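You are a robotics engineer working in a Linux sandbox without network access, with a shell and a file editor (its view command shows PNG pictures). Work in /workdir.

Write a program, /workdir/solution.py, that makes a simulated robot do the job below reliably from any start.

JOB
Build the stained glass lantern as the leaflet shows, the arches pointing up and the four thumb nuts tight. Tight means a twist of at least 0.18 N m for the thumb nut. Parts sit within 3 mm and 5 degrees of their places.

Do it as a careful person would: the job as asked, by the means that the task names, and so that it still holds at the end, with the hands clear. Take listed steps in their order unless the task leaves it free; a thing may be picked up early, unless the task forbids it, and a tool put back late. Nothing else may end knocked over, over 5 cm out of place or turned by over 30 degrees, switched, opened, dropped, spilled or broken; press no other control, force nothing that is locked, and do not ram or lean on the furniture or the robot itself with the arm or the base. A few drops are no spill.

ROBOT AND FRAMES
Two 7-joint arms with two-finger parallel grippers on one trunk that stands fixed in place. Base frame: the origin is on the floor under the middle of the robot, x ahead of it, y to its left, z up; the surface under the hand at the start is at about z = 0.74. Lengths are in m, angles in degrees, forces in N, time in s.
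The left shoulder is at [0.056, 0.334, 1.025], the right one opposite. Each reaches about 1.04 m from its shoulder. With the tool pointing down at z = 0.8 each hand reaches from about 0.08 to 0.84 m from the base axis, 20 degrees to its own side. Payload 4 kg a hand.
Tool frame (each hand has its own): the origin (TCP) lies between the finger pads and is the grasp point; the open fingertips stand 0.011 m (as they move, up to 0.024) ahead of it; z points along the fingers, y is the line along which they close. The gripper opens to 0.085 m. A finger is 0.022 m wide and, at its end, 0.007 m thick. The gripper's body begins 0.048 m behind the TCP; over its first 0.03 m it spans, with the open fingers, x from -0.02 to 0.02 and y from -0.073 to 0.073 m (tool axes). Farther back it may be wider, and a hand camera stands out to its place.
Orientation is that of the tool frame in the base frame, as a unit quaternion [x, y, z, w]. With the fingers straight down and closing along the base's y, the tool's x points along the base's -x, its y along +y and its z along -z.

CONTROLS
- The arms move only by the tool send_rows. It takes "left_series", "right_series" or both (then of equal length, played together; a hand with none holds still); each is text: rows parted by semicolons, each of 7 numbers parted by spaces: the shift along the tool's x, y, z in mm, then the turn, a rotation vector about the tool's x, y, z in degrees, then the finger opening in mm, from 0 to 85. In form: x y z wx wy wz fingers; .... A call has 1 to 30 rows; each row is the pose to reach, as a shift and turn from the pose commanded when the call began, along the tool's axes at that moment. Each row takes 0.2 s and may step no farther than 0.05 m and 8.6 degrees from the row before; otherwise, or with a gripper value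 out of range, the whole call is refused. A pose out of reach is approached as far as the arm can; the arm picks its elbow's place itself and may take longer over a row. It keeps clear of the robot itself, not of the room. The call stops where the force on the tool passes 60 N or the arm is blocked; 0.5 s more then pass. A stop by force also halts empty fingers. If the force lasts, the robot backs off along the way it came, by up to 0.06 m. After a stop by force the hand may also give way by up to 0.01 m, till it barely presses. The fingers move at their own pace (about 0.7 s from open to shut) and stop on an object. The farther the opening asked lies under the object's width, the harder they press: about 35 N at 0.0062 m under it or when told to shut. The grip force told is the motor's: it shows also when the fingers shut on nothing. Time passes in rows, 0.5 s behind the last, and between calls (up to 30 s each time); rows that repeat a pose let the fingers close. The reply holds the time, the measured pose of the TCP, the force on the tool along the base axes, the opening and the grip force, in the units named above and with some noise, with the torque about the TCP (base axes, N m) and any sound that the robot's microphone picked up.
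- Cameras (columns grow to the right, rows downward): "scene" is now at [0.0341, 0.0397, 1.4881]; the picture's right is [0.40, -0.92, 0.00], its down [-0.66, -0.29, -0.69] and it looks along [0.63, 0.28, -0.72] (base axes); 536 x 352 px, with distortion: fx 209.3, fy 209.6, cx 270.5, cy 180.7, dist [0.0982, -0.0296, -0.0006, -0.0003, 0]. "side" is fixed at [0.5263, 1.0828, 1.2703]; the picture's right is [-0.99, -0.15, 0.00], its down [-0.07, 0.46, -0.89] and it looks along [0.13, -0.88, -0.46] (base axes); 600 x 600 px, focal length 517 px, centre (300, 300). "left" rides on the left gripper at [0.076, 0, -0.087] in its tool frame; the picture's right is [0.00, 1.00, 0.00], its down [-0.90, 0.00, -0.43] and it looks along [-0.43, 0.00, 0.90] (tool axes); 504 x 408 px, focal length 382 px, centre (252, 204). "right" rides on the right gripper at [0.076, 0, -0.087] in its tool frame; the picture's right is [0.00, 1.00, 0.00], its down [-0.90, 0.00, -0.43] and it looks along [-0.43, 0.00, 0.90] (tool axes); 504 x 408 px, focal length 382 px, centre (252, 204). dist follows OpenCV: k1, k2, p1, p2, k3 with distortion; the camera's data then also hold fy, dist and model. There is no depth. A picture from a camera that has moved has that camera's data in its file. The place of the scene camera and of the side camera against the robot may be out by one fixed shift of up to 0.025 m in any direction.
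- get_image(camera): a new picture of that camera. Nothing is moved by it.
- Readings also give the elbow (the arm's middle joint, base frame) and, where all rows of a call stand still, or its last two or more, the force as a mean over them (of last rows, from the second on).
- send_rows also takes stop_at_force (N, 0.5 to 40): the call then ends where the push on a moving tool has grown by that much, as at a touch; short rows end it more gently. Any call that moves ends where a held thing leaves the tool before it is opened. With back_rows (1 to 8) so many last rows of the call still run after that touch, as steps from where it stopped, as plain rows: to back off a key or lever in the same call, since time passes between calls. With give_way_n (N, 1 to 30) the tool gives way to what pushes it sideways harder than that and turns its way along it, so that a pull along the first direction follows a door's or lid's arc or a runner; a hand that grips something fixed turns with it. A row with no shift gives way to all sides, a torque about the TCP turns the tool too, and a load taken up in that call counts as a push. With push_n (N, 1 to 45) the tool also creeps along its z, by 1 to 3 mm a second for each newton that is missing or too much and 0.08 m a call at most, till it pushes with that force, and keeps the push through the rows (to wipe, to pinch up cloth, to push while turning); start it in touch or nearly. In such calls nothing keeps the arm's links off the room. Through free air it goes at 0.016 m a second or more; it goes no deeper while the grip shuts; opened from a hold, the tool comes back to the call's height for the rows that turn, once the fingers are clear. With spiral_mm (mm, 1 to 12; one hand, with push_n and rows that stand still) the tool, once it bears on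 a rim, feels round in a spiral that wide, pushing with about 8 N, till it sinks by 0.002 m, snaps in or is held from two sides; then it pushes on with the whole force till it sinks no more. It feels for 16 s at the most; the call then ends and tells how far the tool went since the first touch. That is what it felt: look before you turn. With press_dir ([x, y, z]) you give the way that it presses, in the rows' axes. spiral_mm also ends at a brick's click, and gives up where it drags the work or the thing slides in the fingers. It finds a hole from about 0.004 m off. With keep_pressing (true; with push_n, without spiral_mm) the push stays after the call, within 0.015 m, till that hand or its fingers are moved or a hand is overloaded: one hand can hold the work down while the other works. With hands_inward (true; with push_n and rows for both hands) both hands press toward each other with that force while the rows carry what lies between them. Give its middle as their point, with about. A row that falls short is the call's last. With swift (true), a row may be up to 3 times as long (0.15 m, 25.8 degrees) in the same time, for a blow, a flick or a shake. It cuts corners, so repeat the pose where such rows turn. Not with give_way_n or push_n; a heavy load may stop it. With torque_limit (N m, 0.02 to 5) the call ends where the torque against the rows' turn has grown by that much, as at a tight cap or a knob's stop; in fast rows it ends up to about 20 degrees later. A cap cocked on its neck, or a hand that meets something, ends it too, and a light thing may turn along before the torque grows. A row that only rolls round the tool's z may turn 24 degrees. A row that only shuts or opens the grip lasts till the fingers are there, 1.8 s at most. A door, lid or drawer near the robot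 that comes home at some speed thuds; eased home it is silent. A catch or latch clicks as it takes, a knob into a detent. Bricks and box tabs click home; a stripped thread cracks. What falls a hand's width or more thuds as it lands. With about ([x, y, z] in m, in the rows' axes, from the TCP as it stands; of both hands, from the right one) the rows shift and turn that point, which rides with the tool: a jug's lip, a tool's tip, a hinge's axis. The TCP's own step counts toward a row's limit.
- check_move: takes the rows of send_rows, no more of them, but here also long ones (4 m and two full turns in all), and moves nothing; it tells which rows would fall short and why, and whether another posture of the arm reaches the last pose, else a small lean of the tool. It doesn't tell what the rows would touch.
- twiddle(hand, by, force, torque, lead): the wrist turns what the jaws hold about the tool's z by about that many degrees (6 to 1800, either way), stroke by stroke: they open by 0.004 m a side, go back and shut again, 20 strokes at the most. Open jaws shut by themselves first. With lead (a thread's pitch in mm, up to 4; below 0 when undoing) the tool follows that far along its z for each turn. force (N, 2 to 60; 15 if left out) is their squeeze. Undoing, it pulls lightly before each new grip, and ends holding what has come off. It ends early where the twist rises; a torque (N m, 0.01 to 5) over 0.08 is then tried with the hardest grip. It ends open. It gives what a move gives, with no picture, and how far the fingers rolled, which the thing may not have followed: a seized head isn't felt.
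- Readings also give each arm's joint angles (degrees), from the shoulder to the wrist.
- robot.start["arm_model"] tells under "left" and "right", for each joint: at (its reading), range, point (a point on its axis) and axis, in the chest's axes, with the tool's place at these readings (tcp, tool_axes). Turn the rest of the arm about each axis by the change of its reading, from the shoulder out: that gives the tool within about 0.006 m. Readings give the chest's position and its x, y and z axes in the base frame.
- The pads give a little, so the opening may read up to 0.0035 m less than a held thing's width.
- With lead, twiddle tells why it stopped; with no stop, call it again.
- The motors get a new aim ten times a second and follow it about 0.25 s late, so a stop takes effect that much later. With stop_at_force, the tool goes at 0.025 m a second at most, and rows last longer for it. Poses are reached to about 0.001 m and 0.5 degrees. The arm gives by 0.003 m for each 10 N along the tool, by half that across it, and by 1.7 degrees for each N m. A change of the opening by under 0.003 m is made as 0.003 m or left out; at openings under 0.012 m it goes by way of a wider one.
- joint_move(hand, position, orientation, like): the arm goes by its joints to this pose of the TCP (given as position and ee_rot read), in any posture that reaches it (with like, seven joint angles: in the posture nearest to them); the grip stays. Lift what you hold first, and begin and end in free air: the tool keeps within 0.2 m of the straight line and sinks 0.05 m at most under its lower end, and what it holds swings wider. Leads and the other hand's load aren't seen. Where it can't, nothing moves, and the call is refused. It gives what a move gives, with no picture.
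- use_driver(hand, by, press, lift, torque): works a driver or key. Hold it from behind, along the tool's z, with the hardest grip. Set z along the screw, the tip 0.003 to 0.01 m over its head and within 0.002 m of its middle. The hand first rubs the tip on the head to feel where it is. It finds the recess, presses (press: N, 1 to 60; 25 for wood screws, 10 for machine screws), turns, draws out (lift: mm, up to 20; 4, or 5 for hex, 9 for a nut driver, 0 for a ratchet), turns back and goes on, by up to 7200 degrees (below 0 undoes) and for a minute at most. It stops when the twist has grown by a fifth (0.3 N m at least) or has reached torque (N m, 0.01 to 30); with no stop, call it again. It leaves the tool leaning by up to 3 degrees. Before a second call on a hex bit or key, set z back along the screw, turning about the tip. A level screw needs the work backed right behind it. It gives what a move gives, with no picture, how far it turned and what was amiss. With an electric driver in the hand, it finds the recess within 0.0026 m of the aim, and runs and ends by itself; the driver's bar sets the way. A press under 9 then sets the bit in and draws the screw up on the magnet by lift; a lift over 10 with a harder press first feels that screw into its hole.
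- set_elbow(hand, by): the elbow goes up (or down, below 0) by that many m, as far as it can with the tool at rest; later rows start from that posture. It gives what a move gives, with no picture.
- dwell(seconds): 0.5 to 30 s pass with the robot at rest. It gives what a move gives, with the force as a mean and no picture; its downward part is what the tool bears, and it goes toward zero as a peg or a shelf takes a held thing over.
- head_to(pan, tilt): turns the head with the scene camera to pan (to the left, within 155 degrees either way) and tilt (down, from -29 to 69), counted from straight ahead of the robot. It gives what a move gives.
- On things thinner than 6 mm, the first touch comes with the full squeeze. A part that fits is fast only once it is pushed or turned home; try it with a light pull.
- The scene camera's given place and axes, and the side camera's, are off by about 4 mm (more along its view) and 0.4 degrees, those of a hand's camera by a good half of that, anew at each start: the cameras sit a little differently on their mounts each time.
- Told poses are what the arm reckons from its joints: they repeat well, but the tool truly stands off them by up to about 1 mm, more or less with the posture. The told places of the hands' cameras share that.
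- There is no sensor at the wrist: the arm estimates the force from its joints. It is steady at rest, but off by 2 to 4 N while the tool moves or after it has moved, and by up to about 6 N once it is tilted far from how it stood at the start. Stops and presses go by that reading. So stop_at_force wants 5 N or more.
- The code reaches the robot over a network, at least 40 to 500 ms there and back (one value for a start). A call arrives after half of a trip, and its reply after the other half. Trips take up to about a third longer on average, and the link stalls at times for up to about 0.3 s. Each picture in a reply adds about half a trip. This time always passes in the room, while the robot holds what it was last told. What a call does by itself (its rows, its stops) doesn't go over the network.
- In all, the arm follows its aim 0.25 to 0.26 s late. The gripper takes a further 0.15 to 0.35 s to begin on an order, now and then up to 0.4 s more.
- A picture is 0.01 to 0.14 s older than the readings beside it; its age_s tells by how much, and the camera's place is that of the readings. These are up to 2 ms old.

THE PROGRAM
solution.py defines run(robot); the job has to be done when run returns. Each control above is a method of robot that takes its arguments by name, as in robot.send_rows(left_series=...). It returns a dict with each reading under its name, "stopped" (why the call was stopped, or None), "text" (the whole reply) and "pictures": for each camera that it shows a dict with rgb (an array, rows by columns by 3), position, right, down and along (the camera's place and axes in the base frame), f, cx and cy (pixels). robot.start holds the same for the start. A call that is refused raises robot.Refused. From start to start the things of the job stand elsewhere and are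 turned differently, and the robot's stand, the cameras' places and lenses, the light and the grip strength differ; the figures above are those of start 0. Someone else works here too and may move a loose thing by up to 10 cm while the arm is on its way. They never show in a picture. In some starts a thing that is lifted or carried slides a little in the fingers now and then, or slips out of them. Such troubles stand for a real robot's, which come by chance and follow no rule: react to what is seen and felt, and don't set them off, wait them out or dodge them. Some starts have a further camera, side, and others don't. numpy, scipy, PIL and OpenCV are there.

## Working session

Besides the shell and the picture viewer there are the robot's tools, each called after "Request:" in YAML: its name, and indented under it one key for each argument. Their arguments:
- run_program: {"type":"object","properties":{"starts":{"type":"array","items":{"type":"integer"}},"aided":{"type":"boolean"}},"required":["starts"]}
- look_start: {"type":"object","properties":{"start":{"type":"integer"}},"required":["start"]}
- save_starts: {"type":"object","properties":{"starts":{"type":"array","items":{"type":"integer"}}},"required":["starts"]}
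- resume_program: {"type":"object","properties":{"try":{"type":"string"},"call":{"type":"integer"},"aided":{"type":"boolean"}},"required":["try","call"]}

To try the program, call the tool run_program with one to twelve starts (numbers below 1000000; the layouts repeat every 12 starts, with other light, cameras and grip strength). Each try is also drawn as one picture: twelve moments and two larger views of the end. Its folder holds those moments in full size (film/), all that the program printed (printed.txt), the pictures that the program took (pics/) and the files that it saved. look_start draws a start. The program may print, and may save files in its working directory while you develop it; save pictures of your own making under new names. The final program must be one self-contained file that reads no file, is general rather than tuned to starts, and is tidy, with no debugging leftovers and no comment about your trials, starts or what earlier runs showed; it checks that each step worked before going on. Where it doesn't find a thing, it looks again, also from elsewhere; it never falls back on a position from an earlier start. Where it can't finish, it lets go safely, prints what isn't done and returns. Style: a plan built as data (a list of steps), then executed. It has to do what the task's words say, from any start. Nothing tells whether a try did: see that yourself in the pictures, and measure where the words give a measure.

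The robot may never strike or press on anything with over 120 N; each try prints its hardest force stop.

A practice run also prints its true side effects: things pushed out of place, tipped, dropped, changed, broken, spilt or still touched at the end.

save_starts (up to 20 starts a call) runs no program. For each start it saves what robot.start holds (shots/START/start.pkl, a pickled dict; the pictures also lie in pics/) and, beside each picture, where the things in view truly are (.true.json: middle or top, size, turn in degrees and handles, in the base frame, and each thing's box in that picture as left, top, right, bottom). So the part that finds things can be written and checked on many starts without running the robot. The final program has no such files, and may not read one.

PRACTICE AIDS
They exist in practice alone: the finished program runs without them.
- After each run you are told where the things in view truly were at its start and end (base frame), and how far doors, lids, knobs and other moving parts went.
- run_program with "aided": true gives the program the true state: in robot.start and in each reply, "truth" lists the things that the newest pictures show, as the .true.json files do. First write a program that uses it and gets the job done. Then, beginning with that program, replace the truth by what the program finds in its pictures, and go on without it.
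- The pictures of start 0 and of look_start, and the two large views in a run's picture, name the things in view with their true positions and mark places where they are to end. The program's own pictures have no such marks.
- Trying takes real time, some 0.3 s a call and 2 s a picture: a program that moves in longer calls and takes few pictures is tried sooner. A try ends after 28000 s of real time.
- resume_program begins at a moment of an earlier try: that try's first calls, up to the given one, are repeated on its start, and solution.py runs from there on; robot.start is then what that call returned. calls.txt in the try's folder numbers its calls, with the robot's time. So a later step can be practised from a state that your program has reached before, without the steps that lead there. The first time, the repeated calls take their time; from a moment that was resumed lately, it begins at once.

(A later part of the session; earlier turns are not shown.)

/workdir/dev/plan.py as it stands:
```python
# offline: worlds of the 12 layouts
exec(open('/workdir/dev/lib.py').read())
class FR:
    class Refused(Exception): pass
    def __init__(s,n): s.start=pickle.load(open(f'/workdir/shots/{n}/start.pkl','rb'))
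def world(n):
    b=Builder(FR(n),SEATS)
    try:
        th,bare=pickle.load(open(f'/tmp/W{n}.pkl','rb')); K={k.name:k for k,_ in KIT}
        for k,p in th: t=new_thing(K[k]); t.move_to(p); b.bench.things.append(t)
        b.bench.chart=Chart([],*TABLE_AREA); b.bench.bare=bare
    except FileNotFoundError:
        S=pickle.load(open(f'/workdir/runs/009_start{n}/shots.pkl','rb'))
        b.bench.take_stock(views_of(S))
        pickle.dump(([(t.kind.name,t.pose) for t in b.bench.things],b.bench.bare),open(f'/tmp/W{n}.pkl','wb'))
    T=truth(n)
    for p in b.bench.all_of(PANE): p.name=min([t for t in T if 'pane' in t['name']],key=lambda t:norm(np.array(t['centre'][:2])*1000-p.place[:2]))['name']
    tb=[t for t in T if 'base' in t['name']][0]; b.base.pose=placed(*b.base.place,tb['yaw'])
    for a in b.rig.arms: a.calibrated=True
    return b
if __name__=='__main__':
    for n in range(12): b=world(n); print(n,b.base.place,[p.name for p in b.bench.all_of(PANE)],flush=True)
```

```bash
cd /workdir && cat src/c_vision.py
```

```text
# ---------------------------------------------------------------- pictures

def sampled(image, pixels, smoothness=cv2.INTER_LINEAR):
    pixels = np.float32(pixels)
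    if pixels.size == 0:
        return np.zeros((*pixels.shape[:-1], *image.shape[2:]), np.float32)
    values = cv2.remap(image, pixels.reshape(len(pixels), -1, 2), None, smoothness, borderMode=cv2.BORDER_REPLICATE)
    return values.reshape(*pixels.shape[:-1], *image.shape[2:])


def hidden(points, eye, solids):
    """Which of the points lie in or behind one of the solids."""
    result = np.zeros(len(points), bool)
    for planes in solids:
        at_point, at_eye = points @ planes[:, :3].T + planes[:, 3], planes[:, :3] @ eye + planes[:, 3]
        crossing = at_point / np.where(at_point == at_eye, 1e-9, at_point - at_eye)
        enters = np.where(at_point > 0, np.where(at_eye > 0, 2, crossing), 0).max(1)
        leaves = np.where((at_eye > 0) & (at_point <= 0), crossing, 1).min(1)
        result |= enters < leaves
    return result


def inside(points, solids, margin=0.0):
    """Which of the points lie in one of the solids."""
    result = np.zeros(len(points), bool)
    for planes in solids:
        result |= (points @ planes[:, :3].T + planes[:, 3]).max(1) < margin
    return result


def camera_pose(picture):
    left, _, right = np.linalg.svd(np.transpose([picture["right"], picture["down"], picture["along"]]))
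    pose = shift(*np.array(picture["position"]) * 1000)
    pose[:3, :3] = left @ right
    return pose


class View:
    """A picture from a hand camera, with the place of the camera and the hand."""

    def __init__(self, picture, arm):
        self.arm, self.told = arm, camera_pose(picture)
        self.tool = self.told @ inverse(arm.mount)
        self.rgb = np.float32(picture["rgb"])
        self.light = cv2.GaussianBlur(self.rgb, (0, 0), 0.5)
        self.focal, self.centre = picture["f"], np.array([picture["cx"], picture["cy"]]) - 0.5
        fingers = [moved(self.tool, lump) for lump in hand_shape(arm.gap).lumps[:5]]
        self.fingers, self.open = [hull(lump) for lump in fingers], self.beside(fingers)
        self.load = arm.load
        self.load_solids = Thing(arm.load.kind, self.tool @ inverse(arm.grip)).solids(1.0) if arm.load else []
        self.table_colour = np.median(self.rgb[self.open], axis=0)

    @property
    def camera(self):
        return self.told @ self.arm.mount_error

    @property
    def eye(self):
        return self.camera[:3, 3]

    def pixels(self, points):
        local = moved(inverse(self.camera), points)
        return local[..., :2] / np.maximum(local[..., 2:], 5) * self.focal + self.centre

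    def beside(self, lumps):
        mask = np.zeros(self.rgb.shape[:2], np.uint8)
        for lump in lumps:
            cv2.fillConvexPoly(mask, cv2.convexHull(np.int32(self.pixels(lump))), 1)
        return cv2.dilate(mask, np.ones((19, 19))) == 0

    def shows(self, points, things, own=None):
        """Which of the points are in the picture and hidden neither by the fingers nor by one of the things."""
        pixels = self.pixels(points)
        shown = np.all((pixels > 3) & (pixels < np.array(self.rgb.shape[1::-1]) - 4), axis=1)
        margin = 3.0 if not self.arm.calibrated else -0.3 if own and own is self.load else 1.0
        solids = [planes - (0, 0, 0, margin) for planes in self.fingers]
        for thing in things:
            if thing is own or thing is not self.load:
                solids += thing.solids(-0.2 if thing is own else 0.6)
        if own is not self.load:
            solids += self.load_solids
        shown[shown] = ~hidden(points[shown], self.eye, solids)
        return shown

    def edges_of(self, thing, others):
        """The points and directions of the visible edges of a thing and of what rides on it."""
        things = thing.pieces + [other for other in others if other not in thing.pieces]
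        outlines = [(piece, piece.edges(self.eye)) for piece in thing.pieces]
        return np.vstack([edges[self.shows(edges[:, :3], things, piece)] for piece, edges in outlines])

    def measure(self, edges, width):
        """Seeks the edges in the picture, within width pixels to either side.

        Gives for each its offset in pixels, its contrast, and how the offset answers to a shift of the point.
        """
        points = edges[:, :3]
        pixels = self.pixels(points)
        along = unit(self.pixels(points + edges[:, 3:] * 0.1) - pixels)
        across = along[:, ::-1] * (-1, 1)
        steps = np.arange(-width - 1, width + 1.01, 0.5)
        profile = np.mean([sampled(self.light, (pixels + k * along)[:, None] + across[:, None] * steps[:, None],
                                   cv2.INTER_CUBIC) for k in (-1, 0, 1)], axis=0)
        slope = np.linalg.norm(profile[:, 2:] - profile[:, :-2], axis=2)
        contrast = slope / (np.linalg.norm(profile[:, 1:-1], axis=2) + 0.15 * norm(self.table_colour))
        steps = steps[1:-1]
        peaks = np.zeros_like(slope, bool)
        peaks[:, 1:-1] = (slope[:, 1:-1] >= slope[:, 2:]) & (slope[:, 1:-1] >= slope[:, :-2])
        merit = peaks * np.minimum(contrast, 0.25) * np.exp(-(steps / width) ** 2)
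        rows, best = np.arange(len(points)), np.clip(merit.argmax(1), 1, len(steps) - 2)
        before, peak, after = (slope[rows, best + k] for k in (-1, 0, 1))
        offsets = steps[best] + 0.25 * (before - after) / np.minimum(before - 2 * peak + after, -1e-9) * peaks[rows, best]
        response = np.stack([((self.pixels(points + 0.1 * axis) - pixels) * across).sum(1) * 10 for axis in np.eye(3)], 1)
        return offsets, contrast[rows, best] * peaks[rows, best], response

    def colour_at(self, points, things, own=None):
        """The colours of those points that can be seen, as multiples of the colour of the table."""
        return sampled(self.rgb, self.pixels(points[self.shows(points, things, own)])) / self.table_colour

    def unexplained_edges(self, things):
        """The edges in the picture that belong to none of the things.

        Gives the ray to each, the normal of the plane through it and the eye, and a map of those normals.
        """
        tones = np.uint8(np.clip(50 * np.log2(self.light / self.table_colour + 0.15) + 150, 0, 255))
        known = np.zeros(self.open.shape, np.uint8)
        for thing in things:
            columns, rows = np.int32(self.pixels(self.edges_of(thing, things)[:, :3]) + 0.5).T
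            known[rows, columns] = 1
        edges = (cv2.Canny(tones, 25, 50) > 0) & self.open & (cv2.dilate(known, np.ones((5, 5))) == 0)
        slope = cv2.Sobel(tones, cv2.CV_32F, 1, 0) + 1j * cv2.Sobel(tones, cv2.CV_32F, 0, 1)
        doubled = (slope ** 2).sum(2) * edges
        angle = np.arctan2(*(cv2.GaussianBlur(part, (0, 0), 1) for part in (doubled.imag, doubled.real))) / 2
        slant = (np.dstack(np.indices(edges.shape)[::-1]) - self.centre) / self.focal
        rays = unit(np.dstack([slant, np.ones(edges.shape)])) @ self.camera[:3, :3].T
        normals = unit(np.cross(rays, np.dstack([-np.sin(angle), np.cos(angle), 0 * angle]) @ self.camera[:3, :3].T))
        nearness = np.exp(-(cv2.distanceTransform(np.uint8(~edges), cv2.DIST_L2, 5) / 2.5) ** 2)
        return rays[edges][::2], normals[edges][::2], np.float32(normals * nearness[..., None])


# ---------------------------------------------------------------- fitting shapes to pictures

EDGE_NOISE = 1.5
FAINT = 0.035
ON_TABLE = (10, 10, 1, 0, 0, 10)


def twist(change):
    return shift(*change[:3]) @ turn(*change[3:])


def twist_response(edges, response, frame):
    """How the offsets of edges answer to shifts along the axes of a frame and turns about them."""
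    axes = frame[:3, :3]
    return np.hstack([response @ axes, np.radians(np.cross(edges[:, :3] - frame[:3, 3], response) @ axes)])


def robust_step(matrix, offsets, contrast, width, spread, so_far):
    """The change that explains the offsets best, given how far each unknown may be off."""
    trust = np.clip(contrast / 0.15, 0, 1) * (contrast > FAINT) / EDGE_NOISE ** 2
    stiffness = 1 / np.maximum(spread, 1e-6) ** 2
    step = np.zeros(len(spread))
    for tolerance in (1.0, 0.5, 0.3, 0.2, 0.2):
        weighted = matrix.T * trust / (1 + ((offsets - matrix @ step) / (tolerance * width)) ** 2)
        step = np.linalg.solve(weighted @ matrix + np.diag(stiffness), weighted @ offsets - stiffness * so_far)
    return step


def fit(thing, views, others, spread=ON_TABLE, frame=None, widths=(6, 4, 2.5, 1.5, 1.5), guess=(0,) * 6):
    """Moves the thing till its edges match the pictures; tells which share of them does.

    spread says how far it may be off, along and about the axes of the frame, and guess where to begin.
    """
    frame = shift(*thing.place) if frame is None else frame
    start, change = thing.pose, np.array(guess, float)
    thing.move_to(frame @ twist(change) @ inverse(frame) @ start)
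    for width in widths:
        matrix, offsets, contrast = [], [], []
        for view in views:
            edges = view.edges_of(thing, others)
            found = view.measure(edges, width)
            matrix.append(twist_response(edges, found[2], frame @ shift(*change[:3])))
            offsets.append(found[0])
            contrast.append(found[1])
        matrix, offsets, contrast = np.vstack(matrix), np.hstack(offsets), np.hstack(contrast)
        if len(offsets) < 25:
            return 0.0
        step = robust_step(matrix, offsets, contrast, width, np.array(spread), change)
        change += step
        thing.move_to(frame @ twist(change) @ inverse(frame) @ start)
    tolerance = np.maximum(0.8, 0.3 * np.linalg.norm(matrix[:, :3], axis=1))
    return float(np.mean((contrast > 2 * FAINT) & (np.abs(offsets - matrix @ step) < tolerance)))


def best_fit(thing, views, others, guesses, **options):
    """Fits from each of the guesses and keeps the best."""
    start, best, best_pose = thing.pose, 0.0, thing.pose
    for guess in guesses:
        support = fit(thing, views, others, guess=guess, **options)
        if support > best:
            best, best_pose = support, thing.pose
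        thing.move_to(start)
    thing.move_to(best_pose)
    return best


def calibrate(arm, views, sightings, thing, others):
    """Finds how the camera truly sits on the hand, from where one thing seems to be in views from many sides."""
    frame, start = shift(*thing.place), thing.pose
    spread = np.array([10, 10, 0.7, 0, 0, 10] + [2.5, 2.5, 4] + [0.3] * 3 + [0.4] * 3 * len(views))
    change = np.hstack([np.zeros(12), *(np.array(sightings) - thing.place)])
    for width in (5, 3, 3, 2, 1.5, 1.5):
        matrix, offsets, contrast = [], [], []
        for i, view in enumerate(views):
            own = slice(12 + 3 * i, 15 + 3 * i)
            thing.move_to(frame @ shift(*change[own]) @ twist(change[:6]) @ inverse(frame) @ start)
            edges = view.edges_of(thing, others)
            found = view.measure(edges, width)
            rows = np.zeros((len(edges), len(spread)))
            rows[:, :6] = twist_response(edges, found[2], frame @ shift(*change[:3]))
            rows[:, 6:12] = -twist_response(edges, found[2], view.camera)
            rows[:, own] = found[2]
            matrix.append(rows)
            offsets.append(found[0])
            contrast.append(found[1])
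        change += robust_step(np.vstack(matrix), np.hstack(offsets), np.hstack(contrast), width, spread, change)
        arm.mount_error = twist(change[6:12])
    thing.move_to(frame @ twist(change[:6]) @ inverse(frame) @ start)
    arm.calibrated = True


def colour_scores(pane, views, things):
    """How well the glass of a pane matches each of the colours; all 0 if it cannot be seen."""
    glass = moved(pane.pose, list(itertools.product((-31, -27, 27, 31), (-2.1, 2.1), range(24, 96, 4))))
    colours = [colour * view.table_colour for view in views if abs(unit(view.eye - pane.middle) @ pane.pose[:3, 1]) > 0.15
               for colour in view.colour_at(glass, things, pane)]
    hue = np.median(colours, axis=0) / (1.15, 1, 0.85) if len(colours) >= 10 else np.zeros(3)
    return unit(np.array(list(PANE_COLOURS.values()))) @ unit(hue - hue.mean())


def arch_score(pane, views, things):
    """How well the pale window of a pane is seen where it should be, for its pose."""
    grid = np.mgrid[-27:28:2, 10:96:2].reshape(2, -1).T.astype(float)
    inside_of = [[cv2.pointPolygonTest(np.float32(outline), point, False) > 0 for point in map(tuple, grid)]
                 for outline in (WINDOW, DIAMOND)]
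    pale, score = np.float32(inside_of[0]) - inside_of[1], 0.0
    for view in views:
        facing = unit(moved(inverse(pane.pose), view.eye) - (0, 0, PANE_HEIGHT / 2))[1]
        points = moved(pane.pose, np.insert(grid, 1, 2.1 * np.sign(facing), axis=1))
        shown = view.shows(points, things, pane)
        if abs(facing) > 0.15 and 0.2 < np.mean(pale[shown] if shown.any() else 0) < 0.8:
            paleness = sampled(view.rgb, view.pixels(points[shown])).min(1)
            score += np.nan_to_num(np.corrcoef(paleness, pale[shown])[0, 1]) * shown.mean()
    return score


def wick_score(candle, views, things):
    """Above 0 if a wick is seen on the top of a candle, below 0 if none is, and 0 if the top is hidden."""
    specks = []
    for view in views:
        plain = cv2.medianBlur(view.rgb, 5).mean(2)
        speck = cv2.dilate(np.abs(view.rgb.mean(2) - plain) / (plain + 20), np.ones((5, 5)))
        wick = moved(candle.pose, [(0, 0, 53), (0, 0, 56)])
        specks += list(sampled(speck, view.pixels(wick[view.shows(wick, things, candle)])))
    return np.median(specks) - 0.05 if specks else 0.0


# ---------------------------------------------------------------- searching the table

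class Chart:
    """What some views show of a part of the table, laid out on a grid."""
    CELL = 2.0

    def __init__(self, views, low, high):
        self.views, self.low = views, np.array(low, float)
        self.size = tuple(int(n) for n in np.subtract(high, low) / self.CELL)
        self.edge_maps = {}

    def layers(self, height):
        """Each picture as it falls on a level plane, and where it is valid."""
        grid = np.array([[self.CELL, 0, self.low[0]], [0, self.CELL, self.low[1]], [0, 0, height], [0, 0, 1]])
        for view in self.views:
            lens = np.array([[view.focal, 0, view.centre[0]], [0, view.focal, view.centre[1]], [0, 0, 1]])
            matrix = lens @ inverse(view.camera)[:3] @ grid
            blur = 0.35 * self.CELL * view.focal / max(view.eye[2] - height, 50)
            colours, valid = (cv2.warpPerspective(image, matrix, self.size, flags=cv2.WARP_INVERSE_MAP | cv2.INTER_LINEAR)
                              for image in (cv2.GaussianBlur(view.rgb / view.table_colour, (0, 0), blur),
                                            np.float32(view.open)))
            yield colours, cv2.erode(valid, np.ones((3, 3))) > 0.99

    def edge_map(self, height):
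        """The edges that the views agree on at this height, as complex numbers with twice their direction."""
        if height not in self.edge_maps:
            total, count = 0, 0
            for colours, valid in self.layers(height):
                slope = cv2.Sobel(colours, -1, 1, 0) + 1j * cv2.Sobel(colours, -1, 0, 1)
                total = total + (slope ** 2).sum(2) / ((np.abs(slope) ** 2).sum(2) + 0.5) * valid
                count = count + valid
            mean = -total / np.maximum(count, 1)
            self.edge_maps[height] = [cv2.GaussianBlur(np.float32(part), (0, 0), 0.8) for part in (mean.real, mean.imag)]
        return self.edge_maps[height]

    def candidates(self, thing, period, count):
        """The poses, shifted and turned on the table, in which the level edges of the thing match best."""
        eye = thing.place + 450 * UP
        edges = np.vstack([piece.edges(eye) for piece in thing.pieces])
        solids = [planes for piece in thing.pieces for planes in piece.solids(-0.2)]
        edges = edges[~hidden(edges[:, :3], eye, solids) & (np.abs(edges[:, 5]) < 0.5)]
        spots, ways = (edges[:, :2] - eye[:2]) @ (1, 1j) / self.CELL, edges[:, 3:5] @ (1, 1j)
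        levels = np.round(edges[:, 2] / 4) * 4
        main_levels = [level for level in np.unique(levels) if np.mean(levels == level) > 0.12]
        radius = int(np.abs(spots).max()) + 2
        best, best_yaw = np.full(self.size[::-1], -1.0), np.zeros(self.size[::-1])
        for yaw in np.arange(0, max(period, 1), 130 / radius):
            spin, score = np.exp(1j * np.radians(yaw)), 0
            for level in main_levels:
                spot, way = spots[levels == level] * spin + radius * (1 + 1j), ways[levels == level] * spin
                kernel = np.zeros((2 * radius + 1,) * 2, complex)
                np.add.at(kernel, (np.int32(spot.imag + 0.5), np.int32(spot.real + 0.5)), way ** 2 / len(edges))
                for layer, part in zip(self.edge_map(level), (kernel.real, kernel.imag)):
                    score = score + cv2.filter2D(layer, -1, np.float32(part), borderType=cv2.BORDER_CONSTANT)
            best_yaw[score > best] = yaw
            best = np.maximum(best, score)
        rows, columns = np.nonzero(best == cv2.dilate(best, np.ones((9, 9))))
        found = []
        for i in np.argsort(-best[rows, columns])[:count]:
            x, y = self.low + self.CELL * np.array([columns[i], rows[i]])
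            found.append((best[rows[i], columns[i]],
                          placed(x, y, 0, best_yaw[rows[i], columns[i]]) @ shift(*-eye[:2]) @ thing.pose))
        return found

    def bare(self):
        """Where some view shows the wood of the table."""
        bare = np.zeros(self.size[::-1], bool)
        for colours, valid in self.layers(TABLE):
            brightness = colours.mean(2)
            bare |= valid & (brightness > 0.5) & (np.ptp(colours, axis=2) < 0.25 * brightness)
        return bare

    def footprint(self, points, size=None):
        mask = np.zeros(size or self.size[::-1], np.uint8)
        return cv2.fillConvexPoly(mask, cv2.convexHull(np.int32((points[:, :2] - self.low) / self.CELL + 0.5)), 1) > 0

    def read(self, layer, places):
        return sampled(np.float32(layer), (places[..., :2] - self.low) / self.CELL)


def edges_in_space(views, things):
    """Points and directions of the edges that several views agree on and that belong to none of the things."""
    found, heights, edges = [view.unexplained_edges(things) for view in views], TABLE + np.arange(0, 220, 2.0), []
    for view, (rays, normals, _) in zip(views, found):
        points = view.eye + rays[:, None] * ((heights - view.eye[2]) / rays[:, 2:])[..., None]
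        level, votes, doubled = np.cross(rays, normals), 0, 0.02
        for other, (_, _, normal_map) in zip(views, found):
            if other is not view:
                seen = sampled(normal_map, other.pixels(points), cv2.INTER_NEAREST)
                crossing = np.einsum("ijk,ik->ij", seen, rays + 1j * level)
                votes, doubled = votes + (seen ** 2).sum(2) - 6 * np.abs(crossing) ** 2, doubled + crossing ** 2
        votes += 6 * (np.abs(doubled) - 0.02)
        best = np.arange(len(rays)), votes.argmax(1)
        slope = np.angle(doubled[best])[:, None] / 2
        edges.append(np.hstack([points[best], level * np.cos(slope) - rays * np.sin(slope)])[votes[best] > 1.5])
    edges = np.vstack(edges)
    return edges[~inside(edges[:, :3], [planes for thing in things for planes in thing.solids(2.5)])]


class Matcher:
    """Matches a kind of thing, any way up, to edges in space."""

    def __init__(self, kind, edges):
        self.kind, self.edges, self.tree = kind, edges, cKDTree(edges[:, :3])
        self.random = np.random.default_rng(0)
        outline = kind.shape.outline(np.array([900.0, 0, 30]))
        self.model = self.random.permutation(np.vstack([outline, PANE_LEADS]) if kind is PANE else outline)
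        self.middle = self.model[:, :3].mean(0)
        self.model[:, :3] -= self.middle
        self.size = np.linalg.norm(self.model[:, :3], axis=1).max()

    def rate(self, axes, places, count, reach):
        """For each of many poses: the share of so many points of the model that have a like edge within reach."""
        points, ways = (np.einsum("nij,kj->nki", axes, part) for part in np.hsplit(self.model[:count], 2))
        points += places[:, None]
        distance, nearest = self.tree.query(points, distance_upper_bound=reach)
        alike = (self.edges[nearest % len(self.edges), 3:] * ways).sum(2) ** 4
        return np.mean(alike * (1 - np.minimum(distance / reach, 1) ** 2), 1) * (points[..., 2].min(1) > TABLE - reach)

    def rating(self, pose):
        return self.rate(pose[None, :3, :3], moved(pose, self.middle)[None], 300, 3)[0]

    def likely_poses(self, count, samples=150000):
        """Lays random edges of the model on random edges in space, and betters the poses that match best."""
        def drawn(edges):
            edges = self.random.choice(edges, samples)
            way = edges[:, 3:] * self.random.choice((-1, 1), (samples, 1))
            across = unit(np.cross(way, self.random.normal(size=way.shape)))
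            return edges[:, :3], np.stack([way, across, np.cross(way, across)], 2)

        (there, axes_there), (here, axes_here) = drawn(self.edges), drawn(self.model)
        axes = axes_there @ axes_here.transpose(0, 2, 1)
        places, reach = there - np.einsum("nij,nj->ni", axes, here), min(self.size / 8 + 2, 7)
        for points, kept in ((14, 8000), (70, 400)):
            best = np.argsort(-self.rate(axes, places, points, reach))[:kept]
            axes, places = axes[best], places[best]
        for step in (4, 2, 1):
            rates = self.rate(axes, places, 100, min(reach, 2 + step))
            for turns, shifts in self.random.normal(size=(10, 2, *places.shape)) * step:
                trial = Rotation.from_rotvec(0.7 * turns / self.size).as_matrix() @ axes, places + 0.5 * shifts
                new_rates = self.rate(*trial, 100, min(reach, 2 + step))
                better = new_rates > rates
                axes[better], places[better], rates[better] = trial[0][better], trial[1][better], new_rates[better]
        poses = []
        for i in np.argsort(-rates):
            pose = shift(*places[i] - axes[i] @ self.middle)
            pose[:3, :3] = axes[i]
            if len(poses) < count and not any(alike(self.kind, pose, other, reach, 20) for other in poses):
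                poses.append(pose)
        return poses
```

```bash
cd /workdir && cat dev/hook.py dev/mock.py dev/x_torque.py; ls runs dev
```

```text
# ======== dev hooks
QUICK=False
import pickle as _pk, time as _tm, traceback as _tb
np.set_printoptions(precision=2, suppress=True, linewidth=200)
_LOG=[]; _SH=[]; _ST={'n':0,'call':0,'b':None,'quiet':0}
def log(*a):
    _LOG.append(' '.join(str(x) for x in a))
def _six(p): return np.r_[p[:3,3],turn_of(p)]
def _xy(p):
    s,y=swing_and_yaw(p); return np.r_[p[:3,3],s[:2],y]
def _F(a): return a.reading('force')
_vi=View.__init__
def _view_init(s,pic,arm):
    _vi(s,pic,arm); s.n=len(_SH)
    b=_ST['b']
    _SH.append(dict(pic={**pic,'rgb':cv2.imencode('.jpg',pic['rgb'],[1,97,cv2.IMWRITE_JPEG_SAMPLING_FACTOR,cv2.IMWRITE_JPEG_SAMPLING_FACTOR_444])[1]},h=arm.name,tag='',r={k:v for k,v in arm.rig.reading.items() if k not in('pictures','text','truth')},
        mount=arm.mount_error.copy(),mount0=arm.mount,grip=arm.grip,cal=arm.calibrated,call=_ST['call'],truth=_ST.get('truth'),things=[(p.kind.name,p.name,s.tool@inverse(arm.grip) if p is arm.load else p.pose.copy(),p is arm.load) for p in b.bench.pieces if p.kind.name!='hand'],fits=[]))
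View.__init__=_view_init
_fit=fit
def fit(thing,views,others,spread=ON_TABLE,frame=None,*a,**k):
    p0=thing.pose.copy(); s=_fit(thing,views,others,spread,frame,*a,**k)
    if not _ST['quiet']:
        F=shift(*p0[:3,3]) if frame is None else frame
        log('   fit v%d'%views[0].n,thing.name,'%.2f'%s,'n',len(views[0].edges_of(thing,others)),'d',_six(inverse(F)@thing.pose@inverse(p0)@F),'at',_xy(thing.pose))
        _SH[views[0].n]['fits'].append((thing.name,[(p.kind.name,p.pose.copy()) for p in thing.pieces]))
    return s
def _wrap(cls,name,show=None,quiet=False,head=False):
    f=getattr(cls,name)
    def g(s,*a,**k):
        _ST['quiet']+=quiet
        if show is None or head: log('*',name,*[x.name if hasattr(x,'name') else x.part if hasattr(x,'part') else '' for x in a],'| call',_ST['call'],'v',len(_SH),'t',_ST['b'].rig.reading['time'])
        try: r=f(s,*a,**k)
        except Trouble as e:
            if not getattr(e,'seen',0): e.seen=1; log('!! TROUBLE in',name,':',e,'| call',_ST['call'],'v',len(_SH))
            raise
        finally: _ST['quiet']-=quiet
        if show: log('  ',name,show(s,r,*a,**k))
        return r
    setattr(cls,name,g)
for _n in ('mount','study_base','study_rack','survey','draw','sight_rods','free_hands','find_again','set_down','hand_over','pick_up','finish','bring_base_within_reach'):
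    if hasattr(Builder,_n): _wrap(Builder,_n)
_wrap(Bench,'seek',lambda s,r,t,*a,**k:(t.name,r,_xy(t.pose)),quiet=True)
def _srch(s,r,t,V,*a):
    if r:
        for v in V: _SH[v.n]['fits'].append((t.name,[(t.kind.name,t.pose.copy())]))
    return t.name,r,'v%d-%d'%(V[0].n,V[-1].n),'mid',t.middle,'lean %.0f low %.1f'%(lean_of(t.pose),t.lowest-TABLE),'in',s.carrier(t).name,getattr(s,'_merits','')
_wrap(Bench,'search',_srch,quiet=True)
_wrap(Bench,'name_panes',lambda s,r,*a:[(p.name,p.place[:2].round()) for p in s.all_of(PANE)])
_wrap(Bench,'tell_top_from_bottom',lambda s,r,t,*a:(t.name,round(lean_of(t.pose))))
_wrap(Bench,'face_front',lambda s,r,*a:(r,_xy(s.base.pose)))
_wrap(Arm,'lower',lambda s,r,d,*a,**k:('%.1f went %.2f'%(d,r),'F',_F(s),(s.rig.reading['stopped'] or '')[:90]))
_wrap(Arm,'feel_for_hole',lambda s,r:('went %.2f'%r,'F',_F(s),s.rig.reading['stopped'],s.rig.reading['text'][-300:]))
_wrap(Builder,'take',lambda s,r,t,h:(h.arm.name,'tilt %.0f roll %.0f bend %.0f spare %.0f gap %.1f'%(lean_of(h.arm.pose@DOWNWARD),h.arm.roll(h.arm.pose),h.arm.bend(h.arm.pose),h.arm.spare_reach(h.arm.pose),h.arm.gap),_F(h.arm),h.arm.reading('joint angles'),'call',_ST['call']))
_wrap(Builder,'align',lambda s,r,a,t,h,*x,**k:(_six(inverse(s.base.pose@shift(z=h)@t)@a.load.pose),'spare %.0f'%a.spare_reach(a.pose),_F(a),'call',_ST['call']))
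_wrap(Builder,'see_load',lambda s,r,a,v:('slide',_six(a.hold.grip@inverse(a.grip))))
_bf=best_fit
def best_fit(thing,views,*a,**k):
    p0=thing.pose; _ST['quiet']+=1; r=_bf(thing,views,*a,**k); _ST['quiet']-=1
    F=k.get('frame'); F=shift(*p0[:3,3]) if F is None else F
    if not _ST['quiet']: log('   best v%d'%views[0].n,thing.name,'%.2f'%r,'d',_six(inverse(F)@thing.pose@inverse(p0)@F))
    return r
_cal=calibrate
def calibrate(*a):
    _cal(*a); log('   calib',_six(a[0].mount_error))
_call=Rig.call
_KEYS={'time','stopped','text','pictures','truth','fingers rolled','strokes'}
def _rcall(s,control,**k):
    r=_call(s,control,**k); R=s.reading
    if control=='twiddle': log('   >> twiddle',r,R.get('fingers rolled'),R[k['hand']+'_position'],'t',R['time'])
    elif r and k.get('stop_at_force') not in (7,): log('   >>',control,r[:160],'| t',R['time'],'call',_ST['call'],[(a.pose[:3,3].round(),a.gap) for a in s.arms])
    elif k.get('stop_at_force')==35: log('   drag',[(_F(a),a.gap) for a in s.arms])
    new=[x for x in R if x not in _KEYS and not x.startswith(('left','right','chest','head','stopped in'))]
    if new: log('   ~~',{x:R[x] for x in new},'call',_ST['call'])
    return r
Rig.call=_rcall
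def _state(b):
    P=b.bench.pieces; ix=lambda t:P.index(t) if t in P else None
    arms=[dict({k:v for k,v in vars(a).items() if k not in('rig','load','hold')},load=ix(a.load),hold=a.hold and {k:v for k,v in vars(a.hold).items() if k!='arm'}) for a in b.rig.arms]
    return _pk.dumps(dict(pieces=[(p.kind.name,p.name,p.pose,[ix(r) for r in p.riders]) for p in P],things=[ix(t) for t in b.bench.things],arms=arms,lost=[ix(t) for t in b.lost],
        bare=np.packbits(b.bench.bare) if b.bench.bare is not None else None,reading={k:v for k,v in b.rig.reading.items() if k not in('pictures','truth')},step=_ST.get('step'),front=b.front_known,failed=b.bench.failed_grasps))
_STATES={}
_att=attempt
def attempt(b,step):
    _ST['step']=PLAN.index(step) if step in PLAN else -1; _STATES[_ST['call']]=_state(b); return _att(b,step)
def _keep(name):
    f=getattr(Builder,name)
    def g(b,*a,**k):
        _STATES.setdefault(_ST['call'],_state(b)); return f(b,*a,**k)
    setattr(Builder,name,g)
for _n in ('free_hands','pick_for','hand_over','set_down','insert'): _keep(_n)
_bi_init=Builder.__init__
def _binit(s,*a): _ST['b']=s; _bi_init(s,*a)
Builder.__init__=_binit
PLAN=[Step(s.text,getattr(Builder,s.action.__name__),s.arguments) for s in PLAN]
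class _Proxy:
    def __init__(s,r): s._r=r
    def __getattr__(s,n):
        f=getattr(s._r,n)
        if n in('start','Refused'): return f
        def g(**k):
            _ST['call']+=1; r=f(**k)
            if n=='get_image': _ST['truth']=r.get('truth')
            return r
        return g
_run=run
def run(robot):
    t0=_tm.process_time()
    try: _run(_Proxy(robot))
    except BaseException:
        log(_tb.format_exc()[-1500:]); print(_tb.format_exc()[-300:])
    log('cpu',round(_tm.process_time()-t0),'calls',_ST['call'],'pics',len(_SH))
    open('log.txt','w').write('\n'.join(_LOG)+'\n'); _pk.dump(_SH,open('shots.pkl','wb')); _pk.dump(_STATES,open('states.pkl','wb'))
# offline: whole control flow on a kinematic stand-in (no vision)
exec(open('/workdir/dev/plan.py').read().split("if __name__")[0])
class Mock(FR):
    def __init__(s,n):
        FR.__init__(s,n); s.r=dict(s.start); s.P={}; s.t=0; s.calls=0; s.minz=1e9; s.hook=None
        for h in('left','right'):
            s.P[h]=shift(*np.array(s.r[h+'_position'])*1000); s.P[h][:3,:3]=Rotation.from_quat(s.r[h+'_ee_rot']).as_matrix()
        s.roll={h:None for h in s.P}
    def reply(s,stopped=None):
        for h,P in s.P.items(): s.r[h+'_position']=P[:3,3]/1000; s.r[h+'_ee_rot']=Rotation.from_matrix(P[:3,:3]).as_quat()
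        for a in s.b.rig.arms: s.r[a.name+'_joint angles']=[0]*6+[-a.roll_sign*a.roll(s.P[a.name])]
        s.r['stopped']=stopped; s.r['time']=s.t; s.calls+=1; return dict(s.r)
    def send_rows(s,stop_at_force=None,**k):
        dur=0
        for a in s.b.rig.arms:
            h=a.name
            if h+'_series' not in k: continue
            rows=np.array([[float(x) for x in r.split()] for r in k[h+'_series'].split(';')]); assert len(rows)<=30
            last=np.eye(4); d=0
            for r in rows:
                T=shift(*r[:3])@turn(*r[3:6]); st=norm(T[:3,3]-last[:3,3])
                assert st<=50 and norm(turn_of(inverse(last)@T))<=8.6,('step',st,turn_of(inverse(last)@T)); last=T
                d+=max(.2,st/25 if stop_at_force else 0)
                if a.spare_reach(s.P[h]@T)<0: print('   OUT OF REACH',h,(s.P[h]@T)[:3,3])
            s.P[h]=s.P[h]@last; dur=max(dur,d)
            s.r[h+'_finger_gap']=(rows[-1,6] if rows[-1,6]>0 else s.width)/1000
        s.t+=dur+.8
        return s.reply(s.hook and s.hook(s))
    def twiddle(s,**k): s.t+=12; s.r[k['hand']+'_finger_gap']=.033; return s.reply('torque')
    def get_image(s,camera):
        a=[a for a in s.b.rig.arms if a.name==camera][0]; C=shift(*a.offset)@s.P[camera]@a.mount; s.t+=.4
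        return {'pictures':{camera:dict(rgb=np.full((408,504,3),128,np.uint8),position=C[:3,3]/1000,right=C[:3,0],down=C[:3,1],along=C[:3,2],f=382,cx=252,cy=204)}}
def fit(*a,**k): return 1.0
def calibrate(arm,*a): arm.calibrated=True
Bench.face_front=Bench.name_panes=Bench.seek=Bench.tell_top_from_bottom=lambda *a:True
Bench.search=lambda s,t,v:(settle(t),True)[1]
Bench.take_stock0=Bench.take_stock
_take=Builder.take
def take(s,t,h): s.rig.robot.width=h.width; print(t.name[:6]+':%s%.0f'%(h.arm.name[0],lean_of(h.grasp(t)@DOWNWARD)),end=' ',flush=True); return _take(s,t,h)
Builder.take=take
for _n in ('set_down','hand_over','draw'):
    def _w(f=getattr(Builder,_n),n=_n):
        def g(*a,**k): print('['+n+']',end=' '); return f(*a,**k)
        return g
    setattr(Builder,_n,_w())
def mocked(n):
    Bench.take_stock=Bench.take_stock0; seek=Bench.seek
    w=world(n); m=Mock(n); b=Builder(m,SEATS); b.bench=w.bench; m.b=b; Bench.take_stock=lambda *a:None
    return b,m
def mock(n):
    b,m=mocked(n); t0=time.time(); print(n,end=' ')
    undone=list(itertools.dropwhile(lambda s:attempt(b,s),PLAN)); b.finish()
    print('| undone',len(undone),'t %.0f calls %d cpu %.0f'%(m.t,m.calls,time.time()-t0),flush=True)
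if __name__=='__main__':
    for n in sys.argv[1:]: mock(int(n))
import numpy as np
from scipy.spatial.transform import Rotation
def run(robot):
    R=robot.start; print(R['text'][:520]); out=[]
    def rows(angles,gap,z=0,**k):
        return robot.send_rows(left_series=';'.join(f'0 0 {z} 0 0 {a} {gap}' for a in angles),**k)
    def nut(r):
        p=np.array(r['left_position']); t=[x for x in robot.get_image(camera='left').get('truth',[]) if 'nut' in x['name']]
        x=min(t,key=lambda x:np.linalg.norm(np.array(x['centre'])-p),default=None)
        return x and (x['yaw'],x['centre'][2])
    def show(tag,r,pic=True):
        m=Rotation.from_quat(r['left_ee_rot']).as_matrix()
        s='%s t %.0f yaw %.1f j7 %.1f Tz %.2f F %s gap %.1f grip %.1f z %.1f %s %s'%(tag,r['time'],np.degrees(np.arctan2(m[1,0],m[0,0])),r['left_joint angles'][6],r['left_wrist_torque'][2],r['left_force'],r['left_finger_gap']*1000,r['left_gripper_force'],r['left_position'][2]*1000,nut(r) if pic else '',r['stopped'] or '')
        out.append(s); return r
    def back(r,goal):
        d=goal-r['left_joint angles'][6]; n=int(abs(d)/20)+1
        return show('back',rows([d*(i+1)/n for i in range(n)],42))
    r=show('start',R); r=show('open',rows([0],42))
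    for stroke in range(4):
        r=back(r,-100); r=show('shut',rows([0],0))
        if stroke<3:
            r=show('turn',rows(np.arange(1,21)*10.,0,torque_limit=0.1))
            if not r['stopped']: r=show('open',rows([0],42)); continue
        for i in range(16): r=show('step',rows([4,4],0))
        r=show('open',rows([0],42)); break
    r=back(r,-60); r=show('shut',rows([0],0))
    r=show('lim.2',rows(np.arange(1,21)*2.,0,torque_limit=0.2)); r=show('open',rows([0],42)); r=show('shut',rows([0],0))
    r=show('lim.3',rows(np.arange(1,21)*2.,0,torque_limit=0.3)); r=show('open',rows([0],42)); r=show('shut',rows([0],0))
    for i in range(10): r=show('undo',rows([-2,-2],0))
    r=show('open',rows([0],42))
    open('log.txt','w').write('\n'.join(out)+'\n')
dev:
dr.py
drops.py
g1.py
g2.py
geo.py
hook.py
lib.py
mock.py
mont.py
mot0.py
mot1.py
ov.py
p_search.py
p_search2.py
plan.py
sh.py
slides.py
sub.py
t_cal.py
t_crown.py
t_false.py
t_fine.py
t_lathe.py
t_lay.py
t_nut.py
t_recover.py
t_search.py
t_slide.py
t_survey.py
tr_ctx.sh
x_torque.py

runs:
002_start7
003_start7
004_start0
004_start1
004_start10
004_start11
004_start19
004_start2
004_start3
004_start4
004_start5
004_start6
004_start8
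004_start9
005_start10
006_start10
007_start22
008_start12
008_start13
008_start14
008_start15
008_start16
008_start17
008_start18
008_start20
008_start21
008_start23
008_start31
008_start34
009_start0
009_start1
009_start10
009_start11
009_start2
009_start3
009_start4
009_start5
009_start6
009_start7
009_start8
009_start9
010_start10
011_start10
012_start10
013_start36
013_start37
013_start38
013_start39
013_start40
013_start41
013_start42
013_start43
013_start44
013_start45
013_start46
013_start47
014_start48
014_start49
014_start50
014_start51
014_start52
014_start53
014_start54
014_start55
014_start56
014_start57
014_start58
014_start59
015_start0
015_start1
015_start10
015_start11
015_start2
015_start3
015_start4
015_start9
016_start60
016_start61
016_start62
016_start63
016_start64
016_start65
016_start66
016_start67
016_start68
016_start69
016_start70
016_start71
017_start62
018_start62
019_start62
```

```bash
cd /workdir && for s in 60 61 62 63 64 65 66 67 68 69 70 71; do echo "== $s"; grep -n "TROUBLE" runs/016_start$s/log.txt | cut -c1-170; done; ls runs/016_start61
```

```text
== 60
== 61
56:!! TROUBLE in take : the fingers missed the post | call 82 v 31
99:!! TROUBLE in take : the fingers missed the post | call 156 v 56
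126:!! TROUBLE in mount : the post is not seen in its seat | call 209 v 76
135:!! TROUBLE in take : the post is not where it was | call 233 v 87
145:!! TROUBLE in take : the fingers missed the post | call 261 v 99
166:!! TROUBLE in mount : the post is not seen in its seat | call 304 v 115
177:!! TROUBLE in take : the fingers missed the green pane | call 334 v 127
207:!! TROUBLE in take : the fingers missed the yellow pane | call 385 v 145
368:!! TROUBLE in take : the thumb nut is not where it was | call 615 v 218
== 62
33:!! TROUBLE in take : the candle is not where it was | call 42 v 22
253:!! TROUBLE in mount : a thumb nut does not get tight | call 324 v 110
316:!! TROUBLE in mount : a thumb nut does not get tight | call 431 v 142
354:!! TROUBLE in mount : a thumb nut does not get tight | call 502 v 163
== 63
33:!! TROUBLE in take : the candle is not where it was | call 43 v 22
36:!! TROUBLE in find_again : the robot refused a move: row 13 steps farther than a row can; nothing moved | call 52 v 24
39:!! TROUBLE in find_again : the robot refused a move: row 13 steps farther than a row can; nothing moved | call 57 v 26
42:!! TROUBLE in find_again : the robot refused a move: row 13 steps farther than a row can; nothing moved | call 62 v 28
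45:!! TROUBLE in find_again : the robot refused a move: row 12 steps farther than a row can; nothing moved | call 67 v 30
48:!! TROUBLE in find_again : the robot refused a move: row 13 steps farther than a row can; nothing moved | call 72 v 32
51:!! TROUBLE in find_again : the robot refused a move: row 12 steps farther than a row can; nothing moved | call 77 v 34
54:!! TROUBLE in find_again : the robot refused a move: row 13 steps farther than a row can; nothing moved | call 82 v 36
== 64
60:!! TROUBLE in mount : the post is not seen in its seat | call 81 v 33
== 65
20:!! TROUBLE in bring_base_within_reach : the base did not follow the hand | call 41 v 19
225:!! TROUBLE in take : the crown plate is not where it was | call 279 v 96
318:!! TROUBLE in mount : a thumb nut does not get tight | call 425 v 140
329:!! TROUBLE in mount : the thumb nut is not between the fingers | call 457 v 152
341:!! TROUBLE in mount : the left arm was stopped: stopped in row 5 (left hand): the held thing left the tool; the commanded pose is now the measured one | call 488 v 16
352:!! TROUBLE in mount : the thumb nut is not between the fingers | call 519 v 176
363:!! TROUBLE in mount : the thumb nut is not between the fingers | call 550 v 188
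374:!! TROUBLE in mount : the thumb nut is not between the fingers | call 581 v 200
385:!! TROUBLE in mount : the thumb nut is not between the fingers | call 612 v 212
396:!! TROUBLE in mount : the thumb nut is not between the fingers | call 643 v 224
== 66
48:!! TROUBLE in take : the candle is not where it was | call 79 v 32
58:!! TROUBLE in take : the candle is not where it was | call 105 v 44
== 67
94:!! TROUBLE in mount : the post is not seen in its seat | call 146 v 52
253:!! TROUBLE in mount : a thumb nut does not get tight | call 347 v 115
264:!! TROUBLE in mount : the thumb nut is not between the fingers | call 378 v 127
275:!! TROUBLE in mount : the thumb nut is not between the fingers | call 409 v 139
286:!! TROUBLE in mount : the thumb nut is not between the fingers | call 440 v 151
299:!! TROUBLE in mount : the left arm was stopped: stopped in row 5 (left hand): the force on the tool passed its limit at 60 N (the readings are from after the stop); t
330:!! TROUBLE in mount : the left arm was stopped: stopped in row 5 (left hand): the held thing left the tool; the commanded pose is now the measured one | call 502 v 17
360:!! TROUBLE in mount : the thumb nut is not between the fingers | call 533 v 187
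390:!! TROUBLE in mount : the thumb nut is not between the fingers | call 564 v 199
== 68
31:!! TROUBLE in study_rack : the pane rack has moved | call 59 v 27
86:!! TROUBLE in mount : the right arm was stopped: stopped in row 5 (right hand): the held thing left the tool; the commanded pose is now the measured one | call 126 v 4
97:!! TROUBLE in take : the fingers missed the post | call 157 v 60
322:!! TROUBLE in mount : the right arm was stopped: stopped in row 5 (right hand): the held thing left the tool; the commanded pose is now the measured one | call 463 v 
== 69
54:!! TROUBLE in take : the post holder is not where it was | call 75 v 33
== 70
96:!! TROUBLE in mount : the post is not seen in its seat | call 131 v 48
119:!! TROUBLE in mount : the post is not seen in its seat | call 174 v 65
275:!! TROUBLE in take : the thumb nut is not where it was | call 376 v 131
== 71
299:!! TROUBLE in mount : the left arm was stopped: stopped in row 5 (left hand): the held thing left the tool; the commanded pose is now the measured one | call 397 v 12
calls.txt
film
film.png
log.txt
pics
printed.txt
shots.pkl
solution.py
states.pkl
```

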